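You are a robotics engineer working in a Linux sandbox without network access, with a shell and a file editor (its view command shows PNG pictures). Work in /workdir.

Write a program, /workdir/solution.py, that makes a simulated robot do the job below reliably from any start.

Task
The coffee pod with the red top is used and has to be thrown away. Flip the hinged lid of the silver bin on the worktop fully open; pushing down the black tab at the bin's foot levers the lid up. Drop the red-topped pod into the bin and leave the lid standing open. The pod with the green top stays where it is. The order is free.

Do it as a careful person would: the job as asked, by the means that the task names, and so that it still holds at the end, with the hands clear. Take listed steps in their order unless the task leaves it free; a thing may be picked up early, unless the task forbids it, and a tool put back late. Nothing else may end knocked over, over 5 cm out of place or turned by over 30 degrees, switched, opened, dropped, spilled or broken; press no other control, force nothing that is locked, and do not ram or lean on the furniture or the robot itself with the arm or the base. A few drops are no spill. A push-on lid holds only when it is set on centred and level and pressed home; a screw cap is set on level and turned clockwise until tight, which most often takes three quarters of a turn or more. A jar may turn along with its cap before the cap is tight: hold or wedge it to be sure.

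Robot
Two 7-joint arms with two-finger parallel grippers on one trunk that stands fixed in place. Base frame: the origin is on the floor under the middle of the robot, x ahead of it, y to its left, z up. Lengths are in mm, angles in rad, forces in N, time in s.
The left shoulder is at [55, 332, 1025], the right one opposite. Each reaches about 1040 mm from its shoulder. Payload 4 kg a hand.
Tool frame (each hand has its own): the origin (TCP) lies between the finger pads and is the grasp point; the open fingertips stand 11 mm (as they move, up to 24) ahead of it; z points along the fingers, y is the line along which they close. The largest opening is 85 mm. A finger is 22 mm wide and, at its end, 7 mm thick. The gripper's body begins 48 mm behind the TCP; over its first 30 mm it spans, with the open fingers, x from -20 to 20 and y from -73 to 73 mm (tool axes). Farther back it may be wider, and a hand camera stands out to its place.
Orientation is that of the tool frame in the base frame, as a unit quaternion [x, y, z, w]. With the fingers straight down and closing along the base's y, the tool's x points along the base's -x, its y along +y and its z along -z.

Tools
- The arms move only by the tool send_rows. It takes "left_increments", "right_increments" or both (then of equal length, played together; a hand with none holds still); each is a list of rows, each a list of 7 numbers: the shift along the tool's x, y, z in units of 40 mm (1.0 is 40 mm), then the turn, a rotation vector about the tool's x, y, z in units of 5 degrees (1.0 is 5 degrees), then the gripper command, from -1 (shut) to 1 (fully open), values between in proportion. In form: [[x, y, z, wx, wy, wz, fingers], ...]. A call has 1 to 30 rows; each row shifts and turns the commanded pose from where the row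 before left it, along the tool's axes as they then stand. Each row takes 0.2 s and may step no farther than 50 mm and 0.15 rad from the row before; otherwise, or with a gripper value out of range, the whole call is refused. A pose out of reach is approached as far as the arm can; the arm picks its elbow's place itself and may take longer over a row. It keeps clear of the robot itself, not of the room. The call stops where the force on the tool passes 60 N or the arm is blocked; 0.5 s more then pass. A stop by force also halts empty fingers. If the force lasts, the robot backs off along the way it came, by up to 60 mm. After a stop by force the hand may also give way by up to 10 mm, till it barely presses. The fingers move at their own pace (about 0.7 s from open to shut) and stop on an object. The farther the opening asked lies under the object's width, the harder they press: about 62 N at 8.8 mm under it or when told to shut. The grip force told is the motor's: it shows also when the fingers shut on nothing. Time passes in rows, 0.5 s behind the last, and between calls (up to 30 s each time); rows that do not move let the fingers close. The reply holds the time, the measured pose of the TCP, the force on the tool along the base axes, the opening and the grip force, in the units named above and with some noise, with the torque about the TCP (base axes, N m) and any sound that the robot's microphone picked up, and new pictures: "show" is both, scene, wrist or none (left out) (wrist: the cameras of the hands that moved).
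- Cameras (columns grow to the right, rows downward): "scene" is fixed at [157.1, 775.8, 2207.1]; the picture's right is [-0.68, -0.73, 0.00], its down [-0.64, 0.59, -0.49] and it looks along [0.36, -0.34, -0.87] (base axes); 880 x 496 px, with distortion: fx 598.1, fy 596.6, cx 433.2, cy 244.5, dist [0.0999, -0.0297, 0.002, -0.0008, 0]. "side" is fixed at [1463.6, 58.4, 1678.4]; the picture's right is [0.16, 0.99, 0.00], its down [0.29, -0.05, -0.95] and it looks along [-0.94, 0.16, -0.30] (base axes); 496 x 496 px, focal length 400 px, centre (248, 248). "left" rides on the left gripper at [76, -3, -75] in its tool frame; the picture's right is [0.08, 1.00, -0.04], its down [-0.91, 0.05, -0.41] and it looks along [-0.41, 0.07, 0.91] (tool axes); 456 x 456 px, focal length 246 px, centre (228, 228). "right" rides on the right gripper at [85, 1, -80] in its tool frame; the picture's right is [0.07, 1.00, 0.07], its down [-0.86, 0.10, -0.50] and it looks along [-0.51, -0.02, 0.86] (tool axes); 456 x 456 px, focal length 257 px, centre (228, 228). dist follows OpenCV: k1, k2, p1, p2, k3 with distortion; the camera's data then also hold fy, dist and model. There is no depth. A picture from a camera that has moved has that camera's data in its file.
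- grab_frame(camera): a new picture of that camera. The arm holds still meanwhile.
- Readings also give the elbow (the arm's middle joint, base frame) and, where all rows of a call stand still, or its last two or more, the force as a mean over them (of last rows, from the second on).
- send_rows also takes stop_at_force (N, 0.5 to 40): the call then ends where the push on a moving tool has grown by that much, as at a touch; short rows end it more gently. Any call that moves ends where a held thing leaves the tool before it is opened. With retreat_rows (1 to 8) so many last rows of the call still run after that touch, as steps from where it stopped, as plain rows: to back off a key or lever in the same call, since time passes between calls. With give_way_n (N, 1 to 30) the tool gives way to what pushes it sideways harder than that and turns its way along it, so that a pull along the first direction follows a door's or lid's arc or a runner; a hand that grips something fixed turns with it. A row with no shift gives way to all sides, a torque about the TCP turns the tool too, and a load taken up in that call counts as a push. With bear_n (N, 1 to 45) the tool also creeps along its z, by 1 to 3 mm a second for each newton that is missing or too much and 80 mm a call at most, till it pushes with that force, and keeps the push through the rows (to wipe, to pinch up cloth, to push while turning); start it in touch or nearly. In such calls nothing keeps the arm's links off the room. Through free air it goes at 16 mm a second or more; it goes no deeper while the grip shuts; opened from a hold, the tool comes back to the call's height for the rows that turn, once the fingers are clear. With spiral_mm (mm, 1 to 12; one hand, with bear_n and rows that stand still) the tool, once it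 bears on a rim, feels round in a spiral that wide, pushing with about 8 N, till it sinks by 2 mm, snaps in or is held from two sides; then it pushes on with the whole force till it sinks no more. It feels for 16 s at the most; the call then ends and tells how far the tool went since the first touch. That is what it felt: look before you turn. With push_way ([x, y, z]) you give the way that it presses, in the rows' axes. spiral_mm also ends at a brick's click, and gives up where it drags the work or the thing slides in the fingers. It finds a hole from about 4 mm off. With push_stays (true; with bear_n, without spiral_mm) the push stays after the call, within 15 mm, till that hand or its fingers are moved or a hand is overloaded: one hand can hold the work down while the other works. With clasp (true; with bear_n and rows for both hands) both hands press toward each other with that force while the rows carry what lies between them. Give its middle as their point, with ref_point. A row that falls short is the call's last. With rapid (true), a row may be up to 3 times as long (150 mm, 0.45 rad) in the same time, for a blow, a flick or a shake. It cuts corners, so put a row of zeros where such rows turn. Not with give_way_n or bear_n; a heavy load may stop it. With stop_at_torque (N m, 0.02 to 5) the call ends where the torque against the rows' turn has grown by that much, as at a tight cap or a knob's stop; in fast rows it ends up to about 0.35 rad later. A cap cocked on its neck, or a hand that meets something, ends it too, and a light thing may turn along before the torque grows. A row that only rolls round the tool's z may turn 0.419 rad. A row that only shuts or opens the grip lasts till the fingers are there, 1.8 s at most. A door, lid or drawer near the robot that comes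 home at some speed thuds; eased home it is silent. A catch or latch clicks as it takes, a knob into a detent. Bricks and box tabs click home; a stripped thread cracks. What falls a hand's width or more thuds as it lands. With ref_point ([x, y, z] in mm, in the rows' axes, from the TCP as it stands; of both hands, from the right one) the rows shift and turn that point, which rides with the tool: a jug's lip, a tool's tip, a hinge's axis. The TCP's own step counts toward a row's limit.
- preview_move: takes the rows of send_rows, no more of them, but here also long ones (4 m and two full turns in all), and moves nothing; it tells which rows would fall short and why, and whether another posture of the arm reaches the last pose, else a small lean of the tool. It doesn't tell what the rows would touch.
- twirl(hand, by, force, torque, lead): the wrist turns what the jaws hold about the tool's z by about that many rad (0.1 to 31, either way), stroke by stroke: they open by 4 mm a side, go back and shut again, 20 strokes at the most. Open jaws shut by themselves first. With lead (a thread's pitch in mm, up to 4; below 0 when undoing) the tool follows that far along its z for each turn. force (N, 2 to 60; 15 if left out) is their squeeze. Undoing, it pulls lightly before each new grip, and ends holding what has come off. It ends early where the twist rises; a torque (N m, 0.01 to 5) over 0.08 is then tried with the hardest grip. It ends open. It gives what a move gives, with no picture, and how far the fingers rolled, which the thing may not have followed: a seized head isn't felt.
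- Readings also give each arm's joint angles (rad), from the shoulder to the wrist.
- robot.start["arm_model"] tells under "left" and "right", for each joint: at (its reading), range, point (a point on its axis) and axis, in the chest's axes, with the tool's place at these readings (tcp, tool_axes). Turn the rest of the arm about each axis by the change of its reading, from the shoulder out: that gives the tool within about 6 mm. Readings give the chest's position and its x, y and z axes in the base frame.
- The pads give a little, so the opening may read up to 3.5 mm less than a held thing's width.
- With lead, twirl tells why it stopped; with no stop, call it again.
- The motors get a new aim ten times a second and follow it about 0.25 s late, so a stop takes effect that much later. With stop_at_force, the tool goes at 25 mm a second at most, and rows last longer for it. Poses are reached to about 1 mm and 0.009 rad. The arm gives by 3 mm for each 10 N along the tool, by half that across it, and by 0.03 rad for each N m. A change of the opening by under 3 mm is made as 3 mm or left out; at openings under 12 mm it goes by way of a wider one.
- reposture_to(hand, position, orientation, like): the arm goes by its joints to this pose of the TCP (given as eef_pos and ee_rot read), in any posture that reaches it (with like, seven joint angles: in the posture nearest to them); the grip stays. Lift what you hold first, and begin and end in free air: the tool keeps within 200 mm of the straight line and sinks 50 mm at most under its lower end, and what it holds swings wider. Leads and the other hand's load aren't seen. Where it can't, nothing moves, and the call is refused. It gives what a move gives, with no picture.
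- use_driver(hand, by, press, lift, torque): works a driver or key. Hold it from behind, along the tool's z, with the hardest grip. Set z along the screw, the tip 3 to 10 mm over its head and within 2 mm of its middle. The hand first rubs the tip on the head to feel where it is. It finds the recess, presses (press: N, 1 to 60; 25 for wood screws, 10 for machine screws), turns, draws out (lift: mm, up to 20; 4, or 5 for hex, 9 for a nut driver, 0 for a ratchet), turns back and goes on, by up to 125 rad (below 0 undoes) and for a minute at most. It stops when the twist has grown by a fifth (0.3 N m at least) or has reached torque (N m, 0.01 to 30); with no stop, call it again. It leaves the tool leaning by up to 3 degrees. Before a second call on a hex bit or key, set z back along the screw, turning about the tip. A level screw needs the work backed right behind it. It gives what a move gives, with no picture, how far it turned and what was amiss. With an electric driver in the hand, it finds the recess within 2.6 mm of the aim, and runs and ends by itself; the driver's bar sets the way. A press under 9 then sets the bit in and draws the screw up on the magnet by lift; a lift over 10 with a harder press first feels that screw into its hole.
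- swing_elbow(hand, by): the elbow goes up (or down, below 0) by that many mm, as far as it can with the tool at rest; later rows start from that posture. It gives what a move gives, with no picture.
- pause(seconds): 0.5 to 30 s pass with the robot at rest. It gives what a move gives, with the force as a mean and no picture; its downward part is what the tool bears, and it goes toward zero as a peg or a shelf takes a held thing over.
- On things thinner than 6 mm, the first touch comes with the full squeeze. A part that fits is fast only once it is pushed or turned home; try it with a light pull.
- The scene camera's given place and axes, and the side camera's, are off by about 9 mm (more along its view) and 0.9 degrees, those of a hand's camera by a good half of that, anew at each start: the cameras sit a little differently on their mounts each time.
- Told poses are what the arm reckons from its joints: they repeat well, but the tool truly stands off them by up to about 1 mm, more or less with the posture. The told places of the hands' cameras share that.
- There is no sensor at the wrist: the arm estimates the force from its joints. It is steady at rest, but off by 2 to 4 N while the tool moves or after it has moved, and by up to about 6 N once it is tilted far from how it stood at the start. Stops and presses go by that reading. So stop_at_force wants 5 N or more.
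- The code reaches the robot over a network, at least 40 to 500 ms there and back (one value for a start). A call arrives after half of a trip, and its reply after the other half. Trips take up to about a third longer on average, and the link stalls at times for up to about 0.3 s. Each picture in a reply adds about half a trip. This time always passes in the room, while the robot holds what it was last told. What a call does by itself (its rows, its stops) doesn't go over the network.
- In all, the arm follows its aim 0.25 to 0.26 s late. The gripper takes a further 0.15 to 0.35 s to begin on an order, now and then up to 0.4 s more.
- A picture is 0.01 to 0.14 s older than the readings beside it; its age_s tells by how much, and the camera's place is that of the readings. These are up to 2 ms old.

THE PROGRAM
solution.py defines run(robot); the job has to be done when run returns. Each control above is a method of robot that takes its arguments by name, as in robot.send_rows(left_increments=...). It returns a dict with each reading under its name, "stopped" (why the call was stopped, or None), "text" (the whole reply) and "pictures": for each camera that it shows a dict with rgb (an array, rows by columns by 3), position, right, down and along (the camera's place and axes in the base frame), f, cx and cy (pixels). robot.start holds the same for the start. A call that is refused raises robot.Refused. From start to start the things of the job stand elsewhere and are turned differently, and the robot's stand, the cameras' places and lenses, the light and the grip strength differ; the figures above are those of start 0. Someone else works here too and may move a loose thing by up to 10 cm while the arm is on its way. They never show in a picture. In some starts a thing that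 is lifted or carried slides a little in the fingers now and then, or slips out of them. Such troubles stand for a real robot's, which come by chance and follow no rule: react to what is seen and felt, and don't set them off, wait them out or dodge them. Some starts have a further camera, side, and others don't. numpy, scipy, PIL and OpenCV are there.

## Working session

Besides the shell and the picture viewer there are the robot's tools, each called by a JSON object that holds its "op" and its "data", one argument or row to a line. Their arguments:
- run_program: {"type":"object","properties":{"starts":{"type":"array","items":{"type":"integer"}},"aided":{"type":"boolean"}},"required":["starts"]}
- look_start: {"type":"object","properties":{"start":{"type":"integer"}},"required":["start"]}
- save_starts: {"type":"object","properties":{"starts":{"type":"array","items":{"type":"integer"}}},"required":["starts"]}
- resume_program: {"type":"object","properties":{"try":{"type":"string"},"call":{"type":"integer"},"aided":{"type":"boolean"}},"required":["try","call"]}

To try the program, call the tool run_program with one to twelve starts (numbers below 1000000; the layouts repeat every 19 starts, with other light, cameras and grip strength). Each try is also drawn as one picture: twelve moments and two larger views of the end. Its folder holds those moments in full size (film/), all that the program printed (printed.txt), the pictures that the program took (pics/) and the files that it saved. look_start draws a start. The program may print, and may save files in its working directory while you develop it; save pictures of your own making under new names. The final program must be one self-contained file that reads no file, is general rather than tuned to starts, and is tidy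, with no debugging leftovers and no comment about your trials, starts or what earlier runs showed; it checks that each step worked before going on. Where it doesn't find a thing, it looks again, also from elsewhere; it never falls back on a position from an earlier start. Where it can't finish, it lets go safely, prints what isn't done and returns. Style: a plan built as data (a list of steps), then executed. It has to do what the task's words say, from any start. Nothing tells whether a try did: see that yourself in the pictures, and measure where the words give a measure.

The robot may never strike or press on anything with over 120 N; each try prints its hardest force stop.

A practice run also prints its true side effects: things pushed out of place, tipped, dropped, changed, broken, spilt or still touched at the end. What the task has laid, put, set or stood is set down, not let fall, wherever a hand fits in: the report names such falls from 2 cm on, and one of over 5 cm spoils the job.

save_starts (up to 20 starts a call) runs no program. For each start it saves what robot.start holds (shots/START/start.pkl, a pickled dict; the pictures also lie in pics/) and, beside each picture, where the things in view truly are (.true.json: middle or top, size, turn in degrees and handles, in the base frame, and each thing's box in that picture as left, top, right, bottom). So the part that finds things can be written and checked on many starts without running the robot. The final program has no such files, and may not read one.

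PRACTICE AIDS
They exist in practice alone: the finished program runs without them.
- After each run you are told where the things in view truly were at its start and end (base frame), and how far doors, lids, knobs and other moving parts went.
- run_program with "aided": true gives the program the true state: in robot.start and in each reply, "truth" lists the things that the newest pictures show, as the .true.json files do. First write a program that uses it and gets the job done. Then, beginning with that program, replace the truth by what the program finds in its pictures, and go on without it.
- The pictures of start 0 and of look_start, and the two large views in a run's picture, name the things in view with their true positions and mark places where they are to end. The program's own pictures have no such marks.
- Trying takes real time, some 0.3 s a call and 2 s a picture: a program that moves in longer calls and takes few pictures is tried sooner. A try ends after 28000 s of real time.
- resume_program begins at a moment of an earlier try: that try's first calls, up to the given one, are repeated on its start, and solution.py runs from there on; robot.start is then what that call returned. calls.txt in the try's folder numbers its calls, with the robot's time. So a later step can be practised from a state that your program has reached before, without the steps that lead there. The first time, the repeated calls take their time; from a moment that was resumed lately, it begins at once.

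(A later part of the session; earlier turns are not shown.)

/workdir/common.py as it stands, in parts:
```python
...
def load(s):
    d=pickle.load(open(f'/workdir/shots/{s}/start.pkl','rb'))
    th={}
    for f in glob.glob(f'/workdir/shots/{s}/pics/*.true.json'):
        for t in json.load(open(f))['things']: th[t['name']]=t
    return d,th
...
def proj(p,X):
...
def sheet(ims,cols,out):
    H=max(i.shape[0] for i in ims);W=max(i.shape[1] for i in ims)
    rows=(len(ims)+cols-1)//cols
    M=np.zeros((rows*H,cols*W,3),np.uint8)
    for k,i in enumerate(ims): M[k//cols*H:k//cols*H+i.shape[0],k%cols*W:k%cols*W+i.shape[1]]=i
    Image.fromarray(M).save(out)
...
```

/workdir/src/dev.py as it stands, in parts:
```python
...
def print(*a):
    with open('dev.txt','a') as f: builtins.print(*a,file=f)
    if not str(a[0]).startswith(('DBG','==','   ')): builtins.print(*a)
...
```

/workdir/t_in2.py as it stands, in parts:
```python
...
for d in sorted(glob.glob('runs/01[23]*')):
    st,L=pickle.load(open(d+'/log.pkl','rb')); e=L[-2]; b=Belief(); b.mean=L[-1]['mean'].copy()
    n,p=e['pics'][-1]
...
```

```bash
cd /workdir && cat src/70_belief.py; cat common.py ed.py build.sh lint.py; sed -n 1,40p t_bel.py; cat feas.py
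```

```text
# -------------------------------------------------------------------- what is known of the scene

@dataclass
class Model:
    """How a thing shows in a picture."""
    image: np.ndarray
    indices: list       # the quantities that its place depends on
    frame_at: object    # state -> its frame
    parts: tuple        # convex solids, each with the sign of its contrast
    usable: object      # state, solid, points on its outline -> which of them can be seen


@dataclass
class Match:
    """A model fitted to a picture."""
    mean: np.ndarray
    cov: np.ndarray
    share: float = 0.0      # of the outline in view, what lies on an edge
    count: int = 0          # how many points of it do
    surprise: float = 0.0   # squared distance from the belief, in standard deviations


class Belief:
    """A Kalman filter over where the things stand and how each camera sits on its mount."""
    LEVEL, BIN, HEADING, SCALE, POD_SCALE = [0], [1, 2], [3], [4], [5]
    PODS = {"red": [6, 7], "green": [8, 9]}
    CAMERAS = {name: list(range(10 + 6 * k, 16 + 6 * k)) for k, name in enumerate(("scene", "side", "left", "right"))}
    HEADINGS = np.radians(np.arange(0, 360, 2.5))

    def __init__(self):
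        fixed, hand = [8, 8, 18, 0.013, 0.013, 0.013], [4, 4, 9, 0.008, 0.008, 0.008]
        self.mean = np.r_[WORKTOP_HEIGHT, 700, 0, 0, 1, 1, np.zeros(28)]
        self.cov = np.diag(np.r_[9, 1e3, 1e3, 3, 0.025, 0.025, [1e3] * 4, fixed, fixed, hand, hand] ** 2)
        self.heading_votes = np.zeros(len(self.HEADINGS))
        self.found = set()
        self.lid = 0.0
        self.worktop = self.basket = None

    def bin_at(self, state):
        x, y, heading, scale = state[self.BIN + self.HEADING + self.SCALE]
        return Frame(np.array([x, y, state[0]]), turn(heading * UP), scale)

    def pod_at(self, state, colour):
        return Frame(state[self.PODS[colour] + self.LEVEL], np.eye(3), state[self.POD_SCALE[0]])

    @property
    def bin(self):
        return self.bin_at(self.mean)

    def pod(self, colour):
        return self.pod_at(self.mean, colour)

    def doubt(self, indices):
        return np.sqrt(self.cov[indices, indices].sum())

    def assume(self, indices, values, spreads):
        """Forget what was known of these quantities."""
        self.mean[indices] = values
        self.cov[indices] = self.cov[:, indices] = 0
        self.cov[indices, indices] = np.square(spreads)

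    def align(self, view):
        view.correct(self.mean[self.CAMERAS[view.name]])
        return view

    def admit(self, view):
        """Take up a new picture: no camera's told place is quite as steady as its mount."""
        camera = self.CAMERAS[view.name]
        self.cov[camera, camera] += np.square([0.6, 0.6, 0.6, 0.001, 0.001, 0.001])
        return self.align(view)

    def feel_level(self, offset):
        """Take into account that a touch found the worktop so much higher than it was believed to be."""
        level = self.LEVEL[0]
        gain = self.cov[:, level] / (self.cov[level, level] + 1.5 ** 2)
        self.mean, self.cov = self.mean + gain * offset, self.cov - np.outer(gain, self.cov[level])

    def fit(self, view, model, guess, reaches=(6, 4, 2.5, 2)):
        """Match a thing's outlines to the edges in a picture, beginning at a guess of the state."""
        camera = self.CAMERAS[view.name]
        indices, state = model.indices + camera, guess.copy()
        prior, spread = self.cov[np.ix_(indices, indices)], self.cov[:, indices]

        def pixels_at(trial, points):
            view.correct(trial[camera])
            return view.project(model.frame_at(trial).to_base(points))

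        for reach in reaches:
            view.correct(state[camera])
            outlines = [view.outline(model.frame_at(state), solid, 3.0) for solid, _ in model.parts]
            keep = [model.usable(state, solid, points) for (solid, _), (points, _) in zip(model.parts, outlines)]
            points, normals = (np.concatenate([o[i][k] for o, k in zip(outlines, keep)]) for i in (0, 1))
            signs = np.repeat([sign for _, sign in model.parts], [k.sum() for k in keep])
            if len(points) < 8:
                self.align(view)
                return Match(guess, self.cov)
            pixels = pixels_at(state, points)
            offsets, contrast = edge_offsets(model.image, pixels, normals, signs, reach)
            jac = np.stack([((pixels_at(state + 1e-4 * np.eye(len(state))[i], points) - pixels) * normals).sum(1)
                            for i in indices], 1) / 1e-4
            wanted = offsets + jac @ (state - self.mean)[indices]
            trust = np.clip(contrast / 0.1 - 0.2, 0, 1) / (0.25 * (1 + len(points) / 25))
            residual = offsets / reach
            for _ in range(4):
                weighted = jac.T * (trust / (1 + (residual / 0.8) ** 2))
                gain = np.linalg.solve(np.eye(len(indices)) + weighted @ jac @ prior, weighted)
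                residual = wanted - jac @ prior @ gain @ wanted
            state = self.mean + spread @ gain @ wanted
        self.align(view)
        cov = self.cov - spread @ gain @ jac @ spread.T
        hits = (np.abs(residual) < 1.2) & (contrast > 0.035)
        self.dbgpts = pixels, hits, offsets, normals, contrast
        return Match(state, (cov + cov.T) / 2, hits.mean(), hits.sum(), (gain @ wanted) @ prior @ (gain @ wanted))

    def accept(self, view, match):
        self.mean, self.cov = match.mean, match.cov
        self.align(view)

    def locate(self, view, model, guess, place, least):
        """Fit a thing where it is believed to be, else at the guess. Returns the match, or None."""
        def good(match):
            return match.share > 0.55 and match.count >= least and match.surprise < 35

        stayed = max((self.fit(view, model, start) for start in (self.mean, guess)), key=lambda m: good(m) * m.share)
        if good(stayed):
            return stayed
        before = Match(self.mean.copy(), self.cov.copy())
        self.assume(place, guess[place], [60, 60])
        moved = self.fit(view, model, guess)
        if good(moved) and moved.share > 0.7:
            return moved
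        self.accept(view, before)
        return None

    def see_bin(self, view):
        """Take the bin in a picture into account. Returns whether it was seen."""
        def usable(state, solid, points):
            frame = self.bin_at(state)
            spots, eye = frame.to_base(points * [1.015, 1.015, 1]), frame.to_local(view.frame.origin)
            keep = view.shows(spots) & ~hidden_by_bin(frame, self.lid, view.frame.origin, spots)
            keep &= sample(brightest, view.project(spots)) > 0.45
            if solid is PEDAL or solid is LIP:
                return keep & (norm(points[:, :2]) > 132)
            if solid is KNUCKLE:
                return keep & (np.abs(points[:, 1]) > 33)
            facing = (unit(eye - points)[:, :2] * unit(points[:, :2])).sum(1)
            return keep & (facing > 0.12) & (eye[2] > solid[0, 2] + 30)

        self.align(view)
        known, guess, before = "bin" in self.found, self.mean.copy(), self.bin
        brightest = cv2.dilate(view.grey, np.ones((9, 9))) / ground_colour(view, before.origin).mean()
        foot, scale = search_bin(view, before.origin, 140 if known else 1000, [before.scale] if known else [0.96, 1, 1.04])
        guess[self.BIN + self.SCALE] = foot[0], foot[1], scale
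        model = Model(blur(np.sqrt(view.grey), 0.7), self.LEVEL + self.BIN + self.SCALE, self.bin_at, BANDS, usable)
        match = self.locate(view, model, guess, self.BIN, 40)
        self.dbg = [match and (round(match.share, 2), match.count, round(match.surprise))]
        if not match:
            return False
        if self.doubt(self.BIN) > 50:
            self.heading_votes[:] = 0
            self.found.discard("heading")
        view.correct(match.mean[self.CAMERAS[view.name]])
        evidence = heading_evidence(view, self.bin_at(match.mean), self.lid, self.HEADINGS)
        self.heading_votes += evidence
        best = self.heading_votes.argmax()
        rival = self.heading_votes[np.cos(self.HEADINGS - self.HEADINGS[best]) < 0.9].max()
        self.dbg.append((np.degrees(self.HEADINGS[evidence.argmax()]), evidence.max().round(), evidence[best].round(), self.heading_votes[best].round(), rival.round()))
        if self.heading_votes[best] > max(rival, 0) + 6:
            if "heading" not in self.found or np.cos(self.HEADINGS[best] - guess[self.HEADING]) < 0.98:
                self.assume(self.HEADING, self.HEADINGS[best], 0.08)
                self.found.add("heading")
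                match.mean[self.HEADING] = self.HEADINGS[best]
            tabs = ((PEDAL, 1), (LIP, 1), (KNUCKLE, 1)) if self.lid == 0 else ((PEDAL, 1),)
            model = replace(model, indices=model.indices + self.HEADING, parts=BANDS + tabs)
            match = self.fit(view, model, match.mean, (4, 3, 2))
        self.accept(view, match)
        self.found.add("bin")
        return True

    def see_lid(self, views):
        """Measure the lid's angle. Returns whether the pictures showed it."""
        angles = np.radians(np.arange(0, 99, 0.5))
        evidence = sum(lid_evidence(self.align(view), self.bin, angles) for view in views)
        best = ndimage.gaussian_filter1d(evidence, 1).argmax()
        rival = evidence[np.abs(angles - angles[best]) > 0.12].max()
        self.dbg = [np.degrees(angles[best]), evidence[best].round(), rival.round()]
        if evidence[best] < max(rival, 0) + 5:
            return False
        self.lid = angles[best] if angles[best] > 0.06 else 0.0
        return True

    def see_pod(self, view, colour):
        """Take the pod with that colour on top into account. Returns whether it was seen."""
        def usable(state, _, points):
            spots = self.pod_at(state, colour).to_base(points)
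            return view.shows(spots) & ~hidden_by_bin(self.bin, self.lid, view.frame.origin, spots)

        foot = search_pod(self.align(view), colour, self.worktop, self.bin, self.lid)
        if foot is None:
            return False
        guess, place = self.mean.copy(), self.PODS[colour]
        guess[place] = foot[:2]
        red, green, blue = np.moveaxis(blur(view.rgb, 0.7) / ground_colour(view, foot), 2, 0)
        image = (green + blue) / 2 - red if colour == "red" else 2 * (red + blue) - 4 * green
        model = Model(image, self.LEVEL + self.POD_SCALE + place, lambda state: self.pod_at(state, colour),
                      ((POD_TOP, 1),), usable)
        match = self.locate(view, model, guess, place, 6)
        self.dbg = [match and (round(match.share, 2), match.count, round(match.surprise))]
        if match:
            self.accept(view, match)
            self.found.add(colour)
        return bool(match)

    def guess_fallen_pod(self, views, earlier=()):
        return search_fallen_pod([self.align(view) for view in views], self.worktop, self.bin, self.lid,
                                 self.pod("green").origin, earlier)

    def see_fallen_pod(self, view):
        """Take the red pod into account, whichever way it lies. Returns whether it was seen."""
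        foot, score = self.guess_fallen_pod([view])
        if score < 0.32 or "green" not in self.found:
            return False
        self.assume(self.PODS["red"], foot[:2], [3, 3])
        self.found.add("red")
        return True


import pickle,json,glob,numpy as np
def load(s):
    d=pickle.load(open(f'/workdir/shots/{s}/start.pkl','rb'))
    th={}
    for f in glob.glob(f'/workdir/shots/{s}/pics/*.true.json'):
        for t in json.load(open(f))['things']: th[t['name']]=t
    return d,th
def truth(th):
    l=th['trash can lid']; h=np.array(l['handles'][0]); p=np.array(l['pivot'])
    u=(h-p)[:2]; u/=np.linalg.norm(u)
    c=np.array(l['centre'][:2])-0.7*u
    z=th['dark roast pod']['foot_top_z'][0]
    return dict(c=c,yaw=np.arctan2(u[1],u[0]),z=z,red=np.array(th['dark roast pod']['centre'][:2]),green=np.array(th['house blend pod']['centre'][:2]) if 'house blend pod' in th else None)
import cv2
from PIL import Image
def proj(p,X):
    X=np.asarray(X,float)-p['position']
    z=X@p['along']; x=X@p['right']/z; y=X@p['down']/z
    if p.get('dist') is not None:
        k1,k2,p1,p2,k3=p['dist']; r=np.minimum(x*x+y*y,2.2)
        g=1+k1*r+k2*r*r+k3*r**3
        x,y=x*g+2*p1*x*y+p2*(r+2*x*x),y*g+p1*(r+2*y*y)+2*p2*x*y
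    uv=np.stack([p['cx']+p['f']*x,p['cy']+p.get('fy',p['f'])*y],-1)
    uv[z<=0]=-1e4
    return uv
def ortho(p,O,ex,ey,nx,ny,res):
    i,j=np.meshgrid(np.arange(nx),np.arange(ny))
    X=np.asarray(O,float)+i[...,None]*res*np.asarray(ex,float)+j[...,None]*res*np.asarray(ey,float)
    uv=proj(p,X).astype(np.float32)
    return cv2.remap(p['rgb'],uv[...,0],uv[...,1],cv2.INTER_LINEAR)
def sheet(ims,cols,out):
    H=max(i.shape[0] for i in ims);W=max(i.shape[1] for i in ims)
    rows=(len(ims)+cols-1)//cols
    M=np.zeros((rows*H,cols*W,3),np.uint8)
    for k,i in enumerate(ims): M[k//cols*H:k//cols*H+i.shape[0],k%cols*W:k%cols*W+i.shape[1]]=i
    Image.fromarray(M).save(out)
def loadpic(path):
    p={k:(np.array(v) if isinstance(v,list) else v) for k,v in json.load(open(path[:-4]+'.json')).items()}
    p['rgb']=np.array(Image.open(path).convert('RGB')); return p
def room(s):
    d,th=load(s%19); t=truth(th)
    if s%19==9: g=np.array([445.,-240.]); a=np.radians(-4.)
    else: g=t['green']; a=np.radians(th['house blend pod']['yaw']+90)
    A=np.array([[np.cos(a),-np.sin(a),0],[np.sin(a),np.cos(a),0],[0,0,1]])
    return np.r_[g,t['z']]-A@np.array([136,-156,0]),A
def line(im,p,P,col,sc=1):
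    P=np.asarray(P,float); Q=np.concatenate([np.linspace(a,b,8) for a,b in zip(P[:-1],P[1:])])
    uv=proj(p,Q)*sc
    for a,b in zip(uv[:-1],uv[1:]):
        if np.abs([a,b]).max()<5000: cv2.line(im,tuple(np.int32(a*8)),tuple(np.int32(b*8)),col,1,cv2.LINE_AA,3)
def boxlines(lo,hi):
    c=lambda z:[[lo[0],lo[1],z],[hi[0],lo[1],z],[hi[0],hi[1],z],[lo[0],hi[1],z],[lo[0],lo[1],z]]
    return [c(lo[2]),c(hi[2])]+[[a,b] for a,b in zip(c(lo[2]),c(hi[2]))]
def circ(x,y,z,r):
    t=np.linspace(0,2*np.pi,25); return np.c_[x+r*np.cos(t),y+r*np.sin(t),z+0*t]
def ray(p,uv):
    K=np.array([[p['f'],0,p['cx']],[0,p.get('fy',p['f']),p['cy']],[0,0,1]])
    x,y=cv2.undistortPoints(np.array([[uv]],float),K,np.array(p.get('dist',np.zeros(5)),float))[0,0]
    d=x*p['right']+y*p['down']+p['along']; return d/np.linalg.norm(d)
def tri(rays):
    M=sum(np.eye(3)-np.outer(d,d) for o,d in rays); b=sum((np.eye(3)-np.outer(d,d))@o for o,d in rays)
    X=np.linalg.solve(M,b); return X,[round(float(np.linalg.norm(np.cross(X-o,d)))) for o,d in rays]
def sub(f,a,b):
    s=open(f).read(); assert s.count(a)==1,(f,s.count(a),a); open(f,'w').write(s.replace(a,b))
cd /workdir; cat src/[1-9]*.py src/dev.py > solution.py; python -c "import solution"
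python lint.py
import ast,builtins,sys
src=open('solution.py').read(); t=ast.parse(src)
defs=set(dir(builtins)); uses=set(); attrs=set(); fn=set()
for n in ast.walk(t):
    if isinstance(n,ast.Name): (defs if isinstance(n.ctx,ast.Store) else uses).add(n.id)
    elif isinstance(n,(ast.FunctionDef,ast.ClassDef)): defs.add(n.name); fn.add(n.name)
    elif isinstance(n,ast.arg): defs.add(n.arg)
    elif isinstance(n,ast.alias): defs.add(n.asname or n.name)
    elif isinstance(n,ast.ExceptHandler): defs.add(n.name)
    elif isinstance(n,ast.Attribute): attrs.add(n.attr)
print('undefined',uses-defs,'unused',{d for d in defs-uses-attrs-set(dir(builtins)) if d and d[0]!='_'})
print('long',[i+1 for i,l in enumerate(src.split('# ---- development')[0].split('\n')) if len(l)>120])
import sys,time
from common import *
exec(''.join(open(f).read() for f in sorted(glob.glob('src/[1-7]*.py'))))
np.set_printoptions(suppress=True,linewidth=200,legacy='1.25')
def mkview(start,rd,n,p):
    arms={a:Arm(a,start) for a in('left','right')}
    b=[arms[a].balls(np.array(rd[a+'_joint angles'])[None],min(85,rd[a+'_width'])) for a in arms]
    return View(n,p,(np.concatenate([x[0][0] for x in b]),np.concatenate([x[1] for x in b])))
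def err(b,t): return 'bin',(b.bin.origin-np.r_[t['c'],t['z']]).round(1),round((np.degrees(b.mean[3]-t['yaw'])+180)%360-180,1),b.mean[4].round(3),'sd',b.doubt([1,2]).round(1),b.doubt([0]).round(1),np.degrees(b.doubt([3])).round(1),'red',(b.mean[6:8]-t['red']).round(1)
if __name__=='__main__':
  cams=sys.argv[1].split(',')
  for s in map(int,sys.argv[2:]):
    d,th=load(s); t=truth(th); b=Belief(); t0=time.time(); o=[]
    for n in cams:
        v=mkview(d,d,n,d['pictures'][n]); b.see_bin(v); o+=[n,b.dbg]
        if b.worktop is None: b.worktop=search_worktop(v,b.bin)
        o.append(''.join(c[0] if b.see_pod(v,c) else '-' for c in('red','green')))
    print(s,*err(b,t),round(time.time()-t0),'s',round(np.degrees(t['yaw'])%360),*o,flush=True)
import sys,time,subprocess
from t_bel import *
def setup(s):
    d,th=load(s); t=truth(th); O,A=room(s); W=Frame(O,A)
    B=Frame(np.r_[t['c'],t['z']],turn([0,0,t['yaw']])); red=np.r_[t['red'],t['z']+22]
    arms={n:Arm(n,d) for n in('left','right')}; Q={n:np.array(d[n+'_joint angles']) for n in arms}
    return d,W,B,red,W.to_base([136,-156,22]),arms,Q
if __name__=='__main__':
  for s in map(int,sys.argv[1:]):
    d,W,B,red,green,arms,Q=setup(s); out=[];t0=time.time()
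    b=Belief(); V=[mkview(d,d,n,d['pictures'][n]) for n in('scene','left','right')]
    for v in V: b.see_bin(v)
    W2=search_worktop(b.align(V[0]),b.bin)
    K=search_basket([b.align(v) for v in V],W2); out+=[(W2.origin-W.origin).round(),np.degrees(turn_between(W.axes,W2.axes)[2]).round(1),K[0][:2],K[1][:2],search_basket.dbg.round(2)]
    for n in arms:
        sp=Space(arms[n],W2,K,B,(0,),(np.array([red,green]),np.array([33,33])))
        op=replace(sp,lid_angles=(LID_OPEN,),others=(green[None],np.array([33])))
        r=[pedal_strokes(sp,Q[n]),push_strokes(sp,Q[n],LID_BY_PEDAL),catch_strokes(sp,Q[n]),grasp_strokes(op,Q[n],red+11*UP),drop_strokes(op,Q[n])]
        out.append(n[0]+' '+' '.join(k+':'+(str(round(a[0].score)) if a else '-') for k,a in zip('ped push catch grasp drop'.split(),r)))
    print(s,*out,round(time.time()-t0,1),flush=True)
```

```bash
cd /workdir && cat runs/015_start209/dev.txt | cut -c1-260; cat runs/015_start209/printed.txt; ls runs/015_start209
```

```text
   study ['scene', 'side', 'left', 'right'] {'bin'}
   lid True [0.0, 104.0, 28.0]
== find_bin t=0.0 cpu=5.9 bin [536.9 584.9 909.5] 87.3 0.994 sd 8.5 lid 0.0 red [589.2 362.5] ['bin', 'green', 'heading', 'red'] [304. 181. 368. 241.] [None, None, None] 
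   travel left [ 388.  770. 1218.] 36 t=14.8 cpu=0.0 
   study ['scene', 'side', 'left'] {'green', 'red', 'bin'}
== inspect_bin t=14.8 cpu=2.8 bin [534.5 582.6 911.1] 87.3 0.994 sd 5.4 lid 0.0 red [587.1 360.5] ['bin', 'green', 'heading', 'red'] [304. 181. 368. 241.] [None, None, None] 
== find_basket t=14.8 cpu=0.3 bin [534.5 582.6 911.1] 87.3 0.994 sd 5.4 lid 0.0 red [587.1 360.5] ['bin', 'green', 'heading', 'red'] [320. 189. 356. 229.] [None, None, None] 
== share_out_work t=14.8 cpu=14.2 bin [534.5 582.6 911.1] 87.3 0.994 sd 5.4 lid 0.0 red [587.1 360.5] ['bin', 'green', 'heading', 'red'] [320. 189. 356. 229.] [('left', 8), None, None] 
   travel left [ 528.  737. 1016.] 8 t=37.8 cpu=0.0 
   study ['scene', 'side', 'left'] {'green', 'red', 'bin'}
DBG pedal [ 0.  -0.6 -1.4] [-5.4 -0.4 11.3]
   lid True [68.5, 124.0, 68.0]
== press_pedal t=49.5 cpu=2.4 bin [535.7 582.5 910.8] 87.2 1.0 sd 1.6 lid 68.0 red [588.7 358.9] ['bin', 'green', 'heading', 'red'] [320. 189. 356. 229.] [('left', 8), None, None] 
   lid True [13.0, 151.0, 51.0]
DBG lid None None [ 0.4  0.6 -0.9] [-3.2  1.  -1.7]
== catch_lid t=61.0 cpu=0.4 bin [535.7 582.5 910.8] 87.2 1.0 sd 1.6 lid 94.0 red [588.7 358.9] ['bin', 'green', 'heading', 'red'] [320. 189. 356. 229.] [('left', 8), None, None] 
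== let_go t=62.6 cpu=0.0 bin [535.7 582.5 910.8] 87.2 1.0 sd 1.6 lid 94.0 red [588.7 358.9] ['bin', 'green', 'heading', 'red'] [320. 189. 356. 229.] [('left', 8), None, None] 
   study ['scene', 'side', 'left', 'right'] {'bin'}
   lid True [94.5, 176.0, 66.0]
== check_lid t=62.6 cpu=1.4 bin [535.7 582.5 910.8] 87.2 1.0 sd 1.6 lid 94.5 red [588.6 358.8] ['bin', 'green', 'heading', 'red'] [320. 189. 356. 229.] [('left', 8), None, None] 
   study ['scene', 'side'] {'green', 'red', 'bin'}
== find_pod t=62.6 cpu=1.2 bin [535.7 582.5 910.8] 87.2 1.0 sd 1.6 lid 94.5 red [588.6 358.8] ['bin', 'green', 'heading', 'red'] [320. 189. 356. 229.] [('left', 8), None, None] 
   travel left [ 596.  326. 1019.] 96 t=80.7 cpu=0.2 
   study ['left'] {'bin'}
DBG grip 39.95581248854227 46.3 22.0
== pick_up_pod t=89.0 cpu=3.5 bin [535.6 583.2 911.5] 87.4 0.999 sd 1.3 lid 94.5 red [589.3 360.2] ['bin', 'green', 'heading', 'red'] [320. 189. 356. 229.] [('left', 8), None, ('left', 96)] raised
pick_up_pod: the pod slipped out of the fingers
== let_go t=90.9 cpu=0.0 bin [535.6 583.2 911.5] 87.4 0.999 sd 1.3 lid 94.5 red [589.3 360.2] ['bin', 'green', 'heading', 'red'] [320. 189. 356. 229.] [('left', 8), None, ('left', 96)] 
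   study ['left'] {'bin'}
   fallen ['left'] (array([684.4167885 , 421.28974773, 911.06585519]), 0.24878347677319848)
   fallen ['scene', 'side'] (array([522.06926164, 946.38347311, 911.06585519]), -0.09095212584424224)
   travel left [ 402.  904. 1161.] 48 t=105.8 cpu=0.6 
   study ['scene', 'side', 'left'] {'green', 'bin'}
   fallen ['left'] (array([616.1715497 , 946.35056406, 911.06585519]), 0.08686909403225071)
   travel left [ 386.  576. 1323.] 54 t=114.1 cpu=0.1 
   study ['scene', 'side', 'left'] {'bin'}
DBG inbin False [0.2  0.68]
   travel left [ 377.  384. 1176.] 61 t=126.0 cpu=0.3 
   study ['scene', 'side', 'left'] {'green', 'bin'}
   fallen ['left'] (array([391.90911125, 628.76181395, 911.06585519]), 0.2778965282194708)
   travel left [ 460.  138. 1189.] 59 t=131.7 cpu=0.0 
   study ['scene', 'side', 'left'] {'green', 'bin'}
   fallen ['left'] (array([396.2534942 , 548.62263896, 911.06585519]), 0.2948717948717949)
   travel left [ 727.  391. 1153.] 46 t=138.8 cpu=0.0 
   study ['scene', 'side', 'left'] {'green', 'bin'}
   fallen ['left'] (array([950.90719076, 853.50232949, 911.06585519]), 0.15021181293492367)
   travel left [ 732.  204. 1183.] 49 t=143.6 cpu=0.0 
   study ['scene', 'side', 'left'] {'green', 'bin'}
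   fallen ['left'] (array([899.43936717, 133.26254713, 911.06585519]), 0.20062631033673922)
   travel left [ 358.  750. 1182.] 59 t=155.4 cpu=0.4 
   study ['scene', 'side', 'left'] {'green', 'bin'}
   fallen ['left'] (array([362.64114154, 901.22794465, 911.06585519]), 0.26442428754743774)
   travel left [ 626.  807. 1121.] 31 t=162.7 cpu=0.1 
   study ['scene', 'side', 'left'] {'bin'}
   fallen ['left'] (array([955.5451535 , 634.54426809, 911.06585519]), 0.1272321013535298)
   travel left [ 387.  574. 1315.] 53 t=171.6 cpu=0.1 
   study ['scene', 'side', 'left'] {'bin'}
DBG inbin False [0.18 0.62]
== find_pod t=171.6 cpu=24.1 bin [535.8 583.2 911.3] 87.4 0.998 sd 0.8 lid 94.5 red [589.4 360.2] ['bin', 'green', 'heading', 'red'] [320. 189. 356. 229.] [('left', 8), None, ('left', 96)] raised
find_pod: no picture shows the red pod
== let_go t=171.6 cpu=0.0 bin [535.8 583.2 911.3] 87.4 0.998 sd 0.8 lid 94.5 red [589.4 360.2] ['bin', 'green', 'heading', 'red'] [320. 189. 356. 229.] [('left', 8), None, ('left', 96)] 
   study ['left'] {'green'}
   fallen ['left'] (array([403.57048663, 495.00610628, 911.06585519]), 0.26266024205624694)
   fallen ['scene', 'side'] (array([343.4423487 , 667.91158407, 911.06585519]), -0.014986715499005569)
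   travel left [ 240.  663. 1177.] 64 t=178.3 cpu=0.1 
   study ['scene', 'side', 'left'] {'green', 'bin'}
   fallen ['left'] (array([392.61577126, 483.06088733, 911.06585519]), 0.17351970632140143)
   travel left [ 373.  579. 1310.] 54 t=186.2 cpu=0.1 
   study ['scene', 'side', 'left'] {'bin'}
DBG inbin False [0.16 0.64]
   travel left [ 388.  362. 1177.] 61 t=197.5 cpu=0.3 
   study ['scene', 'side', 'left'] {'green', 'bin'}
   fallen ['left'] (array([368.46288217, 852.06137914, 911.06585519]), 0.3509814942940391)
== find_pod t=197.5 cpu=8.2 bin [535.8 583.2 911.2] 87.4 0.998 sd 0.8 lid 94.5 red [368.5 852.1] ['bin', 'green', 'heading', 'red'] [320. 189. 356. 229.] [('left', 8), None, ('left', 96)] 
   travel left [ 351.  825. 1020.] 99 t=211.1 cpu=0.2 
   study ['left'] {'green'}
   fallen ['left'] (array([362.13639333, 898.77797749, 911.06585519]), 0.19482288534118455)
== pick_up_pod t=211.1 cpu=3.1 bin [535.8 583.2 911.2] 87.4 0.998 sd 0.8 lid 94.5 red [368.5 852.1] ['bin', 'green', 'heading', 'red'] [320. 189. 356. 229.] [('left', 8), None, ('left', 99)] raised
pick_up_pod: the red pod is no longer there
== let_go t=211.1 cpu=0.0 bin [535.8 583.2 911.2] 87.4 0.998 sd 0.8 lid 94.5 red [368.5 852.1] ['bin', 'green', 'heading', 'red'] [320. 189. 356. 229.] [('left', 8), None, ('left', 99)] 
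   study ['left'] {'green'}
   fallen ['left'] (array([366.13639333, 904.77797749, 911.06585519]), 0.19599236470059084)
   fallen ['scene', 'side'] (array([345.35177943, 683.80202198, 911.06585519]), 0.010965340612461112)
   travel left [ 259.  664. 1182.] 63 t=217.0 cpu=0.0 
   study ['scene', 'side', 'left'] {'green', 'bin'}
   fallen ['left'] (array([560.81170988, 785.83739321, 911.06585519]), 0.17022797353382843)
   travel left [ 397.  568. 1305.] 56 t=224.1 cpu=0.1 
   study ['scene', 'side', 'left'] {'bin'}
DBG inbin False [0.21 0.57]
   travel left [ 344.  755. 1178.] 64 t=230.2 cpu=0.1 
   study ['scene', 'side', 'left'] {'green', 'bin'}
   fallen ['left'] (array([551.33435219, 774.86478374, 911.06585519]), 0.21062297493646553)
   travel left [ 391.  358. 1177.] 59 t=245.5 cpu=0.3 
   study ['scene', 'side', 'left'] {'green', 'bin'}
   fallen ['left'] (array([385.61950934, 687.85570431, 911.06585519]), 0.2892830767653864)
   travel left [ 617.  798. 1133.] 27 t=260.6 cpu=0.3 
   study ['scene', 'side', 'left'] {'bin'}
   fallen ['left'] (array([941.14996739, 646.00373166, 911.06585519]), 0.12480280320797126)
   travel left [ 722.  392. 1154.] 45 t=279.2 cpu=0.3 
   study ['scene', 'side', 'left'] {'green', 'bin'}
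   fallen ['left'] (array([682.02160239, 420.74921131, 911.06585519]), 0.5582992299715207)
== find_pod t=279.2 cpu=16.2 bin [535.7 583.2 911.4] 87.4 0.998 sd 0.7 lid 94.5 red [682.  420.7] ['bin', 'green', 'heading', 'red'] [320. 189. 356. 229.] [('left', 8), None, ('left', 99)] 
   travel left [ 672.  390. 1021.] 97 t=287.3 cpu=0.0 
   study ['left'] {'bin'}
   fallen ['left'] (array([683.51685418, 420.29924414, 911.06585519]), 0.75)
DBG grip 39.90848938715153 43.5 21.1
== pick_up_pod t=295.4 cpu=3.3 bin [535.8 583.1 911.3] 87.4 0.998 sd 0.7 lid 94.5 red [683.5 420.3] ['bin', 'green', 'heading', 'red'] [320. 189. 356. 229.] [('left', 8), None, ('left', 97)] 
   travel left [ 519.  576. 1324.] 47 t=307.5 cpu=0.3 raised
== drop_pod t=307.5 cpu=0.8 bin [535.8 583.1 911.3] 87.4 0.998 sd 0.7 lid 94.5 red [683.5 420.3] ['bin', 'green', 'heading', 'red'] [320. 189. 356. 229.] [('left', 8), None, ('left', 97)] raised
drop_pod: the pod slipped out of the fingers
== let_go t=307.5 cpu=0.0 bin [535.8 583.1 911.3] 87.4 0.998 sd 0.7 lid 94.5 red [683.5 420.3] ['bin', 'green', 'heading', 'red'] [320. 189. 356. 229.] [('left', 8), None, ('left', 97)] 
== let_go t=307.5 cpu=0.0 bin [535.8 583.1 911.3] 87.4 0.998 sd 0.7 lid 94.5 red [683.5 420.3] ['bin', 'green', 'heading', 'red'] [320. 189. 356. 229.] [('left', 8), None, ('left', 97)] 
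   study ['left'] set()
   fallen ['left'] (array([628.86079521, 203.03258801, 911.06585519]), 0.45505814706574466)
== find_pod t=307.5 cpu=0.5 bin [535.8 583.1 911.3] 87.4 0.998 sd 0.7 lid 94.5 red [628.9 203. ] ['bin', 'green', 'heading', 'red'] [320. 189. 356. 229.] [('left', 8), None, ('left', 97)] 
   travel left [ 604.  223. 1020.] 97 t=327.5 cpu=0.2 
   study ['left'] set()
   fallen ['left'] (array([537.41148484,  95.63230035, 911.06585519]), 0.251659161456009)
== pick_up_pod t=327.5 cpu=3.1 bin [535.8 583.1 911.3] 87.4 0.998 sd 0.7 lid 94.5 red [628.9 203. ] ['bin', 'green', 'heading', 'red'] [320. 189. 356. 229.] [('left', 8), None, ('left', 97)] raised
pick_up_pod: the red pod is no longer there
== let_go t=327.5 cpu=0.0 bin [535.8 583.1 911.3] 87.4 0.998 sd 0.7 lid 94.5 red [628.9 203. ] ['bin', 'green', 'heading', 'red'] [320. 189. 356. 229.] [('left', 8), None, ('left', 97)] 
   study ['left'] set()
   fallen ['left'] (array([537.35670379,  94.67758499, 911.06585519]), 0.18912748347762526)
   fallen ['scene', 'side'] (array([382.83379673, 445.65730352, 911.06585519]), -0.03150174723579874)
   travel left [ 288.  412. 1178.] 61 t=333.2 cpu=0.0 
   study ['scene', 'side', 'left'] {'green', 'bin'}
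   fallen ['left'] (array([393.0120561 , 508.82386903, 911.06585519]), 0.2389556840128622)
   travel left [ 363.  562. 1286.] 54 t=339.1 cpu=0.1 
   study ['scene', 'side', 'left'] {'bin'}
DBG inbin True [1.13 0.52]
== find_pod t=339.1 cpu=5.0 bin [535.8 583.2 911.3] 87.4 0.998 sd 0.6 lid 94.5 red [628.9 203. ] ['bin', 'green', 'heading', 'red'] [320. 189. 356. 229.] [('left', 8), None, ('left', 97)] 
   travel left [ 122.  601. 1172.] 167 t=342.3 cpu=0.0 
== clear_hands t=342.3 cpu=0.3 bin [535.8 583.2 911.3] 87.4 0.998 sd 0.6 lid 94.5 red [628.9 203. ] ['bin', 'green', 'heading', 'red'] [320. 189. 356. 229.] [('left', 8), None, ('left', 97)] 
   study ['scene', 'side', 'left', 'right'] {'bin'}
   lid True [94.0, 140.0, 63.0]
== check_lid t=342.3 cpu=1.2 bin [535.8 583.2 911.3] 87.4 0.998 sd 0.6 lid 94.0 red [628.9 203. ] ['bin', 'green', 'heading', 'red'] [320. 189. 356. 229.] [('left', 8), None, ('left', 97)] 
pick_up_pod: the pod slipped out of the fingers
find_pod: no picture shows the red pod
pick_up_pod: the red pod is no longer there
drop_pod: the pod slipped out of the fingers
pick_up_pod: the red pod is no longer there
calls.txt
dev.txt
film
film.png
log.pkl
moves.pkl
pics
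printed.txt
solution.py
```

```bash
cd /workdir && cat > t_209.py <<'E'
import sys
from t_bel import *
st,LOG=pickle.load(open(sys.argv[1]+'/log.pkl','rb'))
t0,t1=float(sys.argv[2]),float(sys.argv[3]); P=np.array(eval(sys.argv[4]),float)
ims=[]
for k,L in enumerate(LOG):
    if not t0<=L['rd']['t']<=t1: continue
    for n,p in L['pics']:
        if n in('left','right'):
            im=p['rgb'].copy(); uv=proj({a:(np.array(b) if isinstance(b,list) else b) for a,b in p.items()},P[None])[0]
            if abs(uv).max()<2000: cv2.circle(im,tuple(np.int32(uv)),40,(0,0,255),1)
            cv2.putText(im,f"{k} t={L['rd']['t']}",(5,20),0,0.6,(255,0,255),2); ims.append(im)
sheet(ims[:12],4,'v/a.png'); print(len(ims))
E
python t_209.py runs/015_start209 85 180 "[683,420,933]"; cat runs/015_start216/dev.txt | cut -c1-200 | sed -n 1,200p | grep -v "^== let_go" | head -90
```

```text
12
   study ['scene', 'side', 'left', 'right'] {'bin'}
   lid True [1.0, 120.0, 55.0]
== find_bin t=0.0 cpu=6.8 bin [744.   21.  909.7] 34.6 0.991 sd 8.7 lid 0.0 red [ 864.  -233.6] ['bin', 'green', 'heading', 'red'] [332. 173. 368. 253.] [None, None, None] 
   travel left [ 776.  258. 1195.] 23 t=17.8 cpu=0.0 
   study ['scene', 'side', 'left'] {'green', 'red', 'bin'}
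== inspect_bin t=17.8 cpu=3.0 bin [748.   18.8 912.6] 34.5 0.992 sd 5.7 lid 0.0 red [ 867.9 -236.3] ['bin', 'green', 'heading', 'red'] [332. 173. 368. 253.] [None, None, None] 
== find_basket t=17.8 cpu=0.3 bin [748.   18.8 912.6] 34.5 0.992 sd 5.7 lid 0.0 red [ 867.9 -236.3] ['bin', 'green', 'heading', 'red'] [332. 185. 344. 209.] [None, None, None] 
== share_out_work t=17.8 cpu=12.8 bin [748.   18.8 912.6] 34.5 0.992 sd 5.7 lid 0.0 red [ 867.9 -236.3] ['bin', 'green', 'heading', 'red'] [332. 185. 344. 209.] [None, None, None] raised
share_out_work: no hand reaches the pedal
   travel left [ 794.  264. 1185.] 38 t=36.0 cpu=0.0 
   study ['scene', 'side', 'left'] {'green', 'red', 'bin'}
== inspect_bin t=36.0 cpu=2.9 bin [748.6  17.9 910.8] 34.4 0.993 sd 4.9 lid 0.0 red [ 868.6 -237.4] ['bin', 'green', 'heading', 'red'] [332. 185. 344. 209.] [None, None, None] 
== find_basket t=36.0 cpu=0.5 bin [748.6  17.9 910.8] 34.4 0.993 sd 4.9 lid 0.0 red [ 868.6 -237.4] ['bin', 'green', 'heading', 'red'] [328. 185. 344. 213.] [None, None, None] 
== share_out_work t=36.0 cpu=13.0 bin [748.6  17.9 910.8] 34.4 0.993 sd 4.9 lid 0.0 red [ 868.6 -237.4] ['bin', 'green', 'heading', 'red'] [328. 185. 344. 213.] [('left', -23), None, None] 
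   travel left [ 870.  137. 1012.] -23 t=67.6 cpu=0.5 
   study ['scene', 'side', 'left'] {'green', 'red', 'bin'}
DBG pedal [-0.6 -0.5 -5. ] [-5.3  0.9  7.7]
   lid True [68.0, 155.0, 74.0]
== press_pedal t=82.4 cpu=2.3 bin [750.6  14.7 905.1] 34.4 0.997 sd 2.3 lid 68.0 red [ 870.8 -241.7] ['bin', 'green', 'heading', 'red'] [328. 185. 344. 213.] [('left', -23), None, None] 
   lid True [13.0, 124.0, 63.0]
DBG lid None None [ 0.5 -0.   0.7] [-2.  2. -1.]
== catch_lid t=94.4 cpu=0.4 bin [750.6  14.7 905.1] 34.4 0.997 sd 2.3 lid 94.0 red [ 870.8 -241.7] ['bin', 'green', 'heading', 'red'] [328. 185. 344. 213.] [('left', -23), None, None] 
   study ['scene', 'side', 'left', 'right'] {'bin'}
   lid True [94.0, 179.0, 54.0]
== check_lid t=96.1 cpu=1.6 bin [750.7  14.6 905.1] 34.4 0.997 sd 2.3 lid 94.0 red [ 870.9 -241.8] ['bin', 'green', 'heading', 'red'] [328. 185. 344. 213.] [('left', -23), None, None] 
   study ['scene', 'side'] {'green', 'red', 'bin'}
== find_pod t=96.1 cpu=1.2 bin [750.8  14.6 905. ] 34.5 0.998 sd 2.3 lid 94.0 red [ 871.  -241.9] ['bin', 'green', 'heading', 'red'] [328. 185. 344. 213.] [('left', -23), None, None] 
DBG strayed [ 0.31 -0.01  0.31  0.01 -0.01 -0.    0.01]
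   travel left [ 317.  614. 1204.] 170 t=112.2 cpu=0.1 
   travel right [ 826. -254. 1007.] 35 t=120.7 cpu=0.4 
   study ['right'] set()
DBG grip 40.06749330928596 46.8 48.6
== pick_up_pod t=130.0 cpu=3.6 bin [750.4  15.2 905.3] 34.5 0.995 sd 2.0 lid 94.0 red [ 870.3 -240.5] ['bin', 'green', 'heading', 'red'] [328. 185. 344. 213.] [('left', -23), None, ('right', 35)] 
   travel left [ 284.  593. 1216.] 182 t=133.8 cpu=0.0 
   travel right [ 678.  114. 1639.] -8 t=146.1 cpu=3.8 raised
== drop_pod t=146.1 cpu=4.5 bin [750.4  15.2 905.3] 34.5 0.995 sd 2.0 lid 94.0 red [ 870.3 -240.5] ['bin', 'green', 'heading', 'red'] [328. 185. 344. 213.] [('left', -23), None, ('right', 35)] raised
drop_pod: the pod slipped out of the fingers
   study ['right'] set()
   fallen ['right'] (array([ 921.53406572, -600.75637124,  910.75670685]), 0.0)
   fallen ['scene', 'side'] (array([413.4910984 ,  24.40141839, 910.75670685]), -0.01470226487299138)
   travel left [ 342.   73. 1170.] 61 t=156.7 cpu=0.2 
   study ['scene', 'side', 'left'] {'green', 'bin'}
   fallen ['left'] (array([340.33146592, 172.72479322, 910.75670685]), 0.27658005383608486)
   travel left [ 630.  147. 1300.] 48 t=163.1 cpu=0.0 
   study ['scene', 'side', 'left'] {'bin'}
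DBG inbin False [0.19 0.35]
   travel right [ 770. -398. 1163.] 52 t=175.9 cpu=0.2 
   study ['scene', 'side', 'right'] {'green', 'bin'}
   fallen ['right'] (array([ 828.11169554, -427.42613599,  910.75670685]), 0.27536976698865245)
   travel right [ 618. -198. 1175.] 64 t=181.6 cpu=0.0 
   study ['scene', 'side', 'right'] {'green', 'bin'}
   fallen ['right'] (array([ 635.2988666 , -249.52530871,  910.75670685]), 0.1955988398020521)
   travel right [ 955. -194. 1104.] 20 t=192.8 cpu=0.1 
   study ['scene', 'side', 'right'] {'green', 'bin'}
   fallen ['right'] (array([1348.47536248, -122.40580743,  910.75670685]), 0.23656297273148133)
   travel left [ 851.  216. 1108.] 39 t=200.1 cpu=0.1 
   study ['scene', 'side', 'left'] {'green', 'bin'}
   fallen ['left'] (array([1000.33512415,  150.00384652,  910.75670685]), 0.6062985830579642)
== find_pod t=200.1 cpu=15.6 bin [750.6  15.1 905.2] 34.6 0.995 sd 1.7 lid 94.0 red [1000.3  150. ] ['bin', 'green', 'heading', 'red'] [328. 185. 344. 213.] [('left', -23), None, ('right', 35)] 
   travel right [ 370. -602. 1112.] 174 t=210.6 cpu=0.0 
   travel left [929. 170. 979.] 59 t=219.9 cpu=0.2 
   study ['left'] set()
   fallen ['left'] (array([998.47700124, 150.82345542, 910.75670685]), 0.42557903919363527)
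DBG grip 39.90930540967257 42.9 16.6
== pick_up_pod t=229.4 cpu=3.5 bin [750.6  15.1 905.2] 34.6 0.995 sd 1.7 lid 94.0 red [998.5 150.8] ['bin', 'green', 'heading', 'red'] [328. 185. 344. 213.] [('left', -23), None, ('left', 59)] 
   travel left [ 959.  194. 1220.] 41 t=232.0 cpu=0.1 raised
== drop_pod t=232.0 cpu=0.7 bin [750.6  15.1 905.2] 34.6 0.995 sd 1.7 lid 94.0 red [998.5 150.8] ['bin', 'green', 'heading', 'red'] [328. 185. 344. 213.] [('left', -23), None, ('left', 59)] raised
drop_pod: the pod slipped out of the fingers
   study ['left'] set()
   fallen ['left'] (array([991.34044272, 132.21057265, 910.75670685]), 0.3181818181818182)
== find_pod t=232.0 cpu=0.7 bin [750.6  15.1 905.2] 34.6 0.995 sd 1.6 lid 94.0 red [993.4 131.7] ['bin', 'green', 'heading', 'red'] [328. 185. 344. 213.] [('left', -23), None, ('left', 59)] 
== pick_up_pod t=232.0 cpu=1.8 bin [750.6  15.1 905.2] 34.6 0.995 sd 1.6 lid 94.0 red [993.4 131.7] ['bin', 'green', 'heading', 'red'] [328. 185. 344. 213.] [('left', -23), None, ('left', 59)] raised
pick_up_pod: no hand reaches both the red pod and the bin
   study ['left'] set()
   fallen ['left'] (array([998.52083383, 126.35244973, 910.75670685]), 0.288467979683802)
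== find_pod t=232.0 cpu=0.8 bin [750.6  15.1 905.2] 34.6 0.995 sd 1.6 lid 94.0 red [993.3 131.7] ['bin', 'green', 'heading', 'red'] [328. 185. 344. 213.] [('left', -23), None, ('left', 59)] 
== pick_up_pod t=232.0 cpu=1.9 bin [750.6  15.1 905.2] 34.6 0.995 sd 1.6 lid 94.0 red [993.3 131.7] ['bin', 'green', 'heading', 'red'] [328. 185. 344. 213.] [('left', -23), None, ('left', 59)] raised
pick_up_pod: no hand reaches both the red pod and the bin
   study ['left'] set()
   fallen ['left'] (array([991.34044272, 134.21057265, 910.75670685]), 0.3181818181818182)
== find_pod t=232.0 cpu=0.7 bin [750.6  15.1 905.2] 34.6 0.995 sd 1.6 lid 94.0 red [993.3 131.7] ['bin', 'green', 'heading', 'red'] [328. 185. 344. 213.] [('left', -23), None, ('left', 59)] 
== pick_up_pod t=232.0 cpu=1.7 bin [750.6  15.1 905.2] 34.6 0.995 sd 1.6 lid 94.0 red [993.3 131.7] ['bin', 'green', 'heading', 'red'] [328. 185. 344. 213.] [('left', -23), None, ('left', 59)] raised
pick_up_pod: no hand reaches both the red pod and the bin
   study ['left'] set()
   fallen ['left'] (array([995.34044272, 132.21057265, 910.75670685]), 0.3181818181818182)
== find_pod t=232.0 cpu=0.7 bin [750.6  15.1 905.2] 34.6 0.995 sd 1.6 lid 94.0 red [993.4 131.7] ['bin', 'green', 'heading', 'red'] [328. 185. 344. 213.] [('left', -23), None, ('left', 59)] 
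== pick_up_pod t=232.0 cpu=1.7 bin [750.6  15.1 905.2] 34.6 0.995 sd 1.6 lid 94.0 red [993.4 131.7] ['bin', 'green', 'heading', 'red'] [328. 185. 344. 213.] [('left', -23), None, ('left', 59)] raised
pick_up_pod: no hand reaches both the red pod and the bin
   study ['left'] set()
   fallen ['left'] (array([991.34044272, 134.21057265, 910.75670685]), 0.3181818181818182)
```

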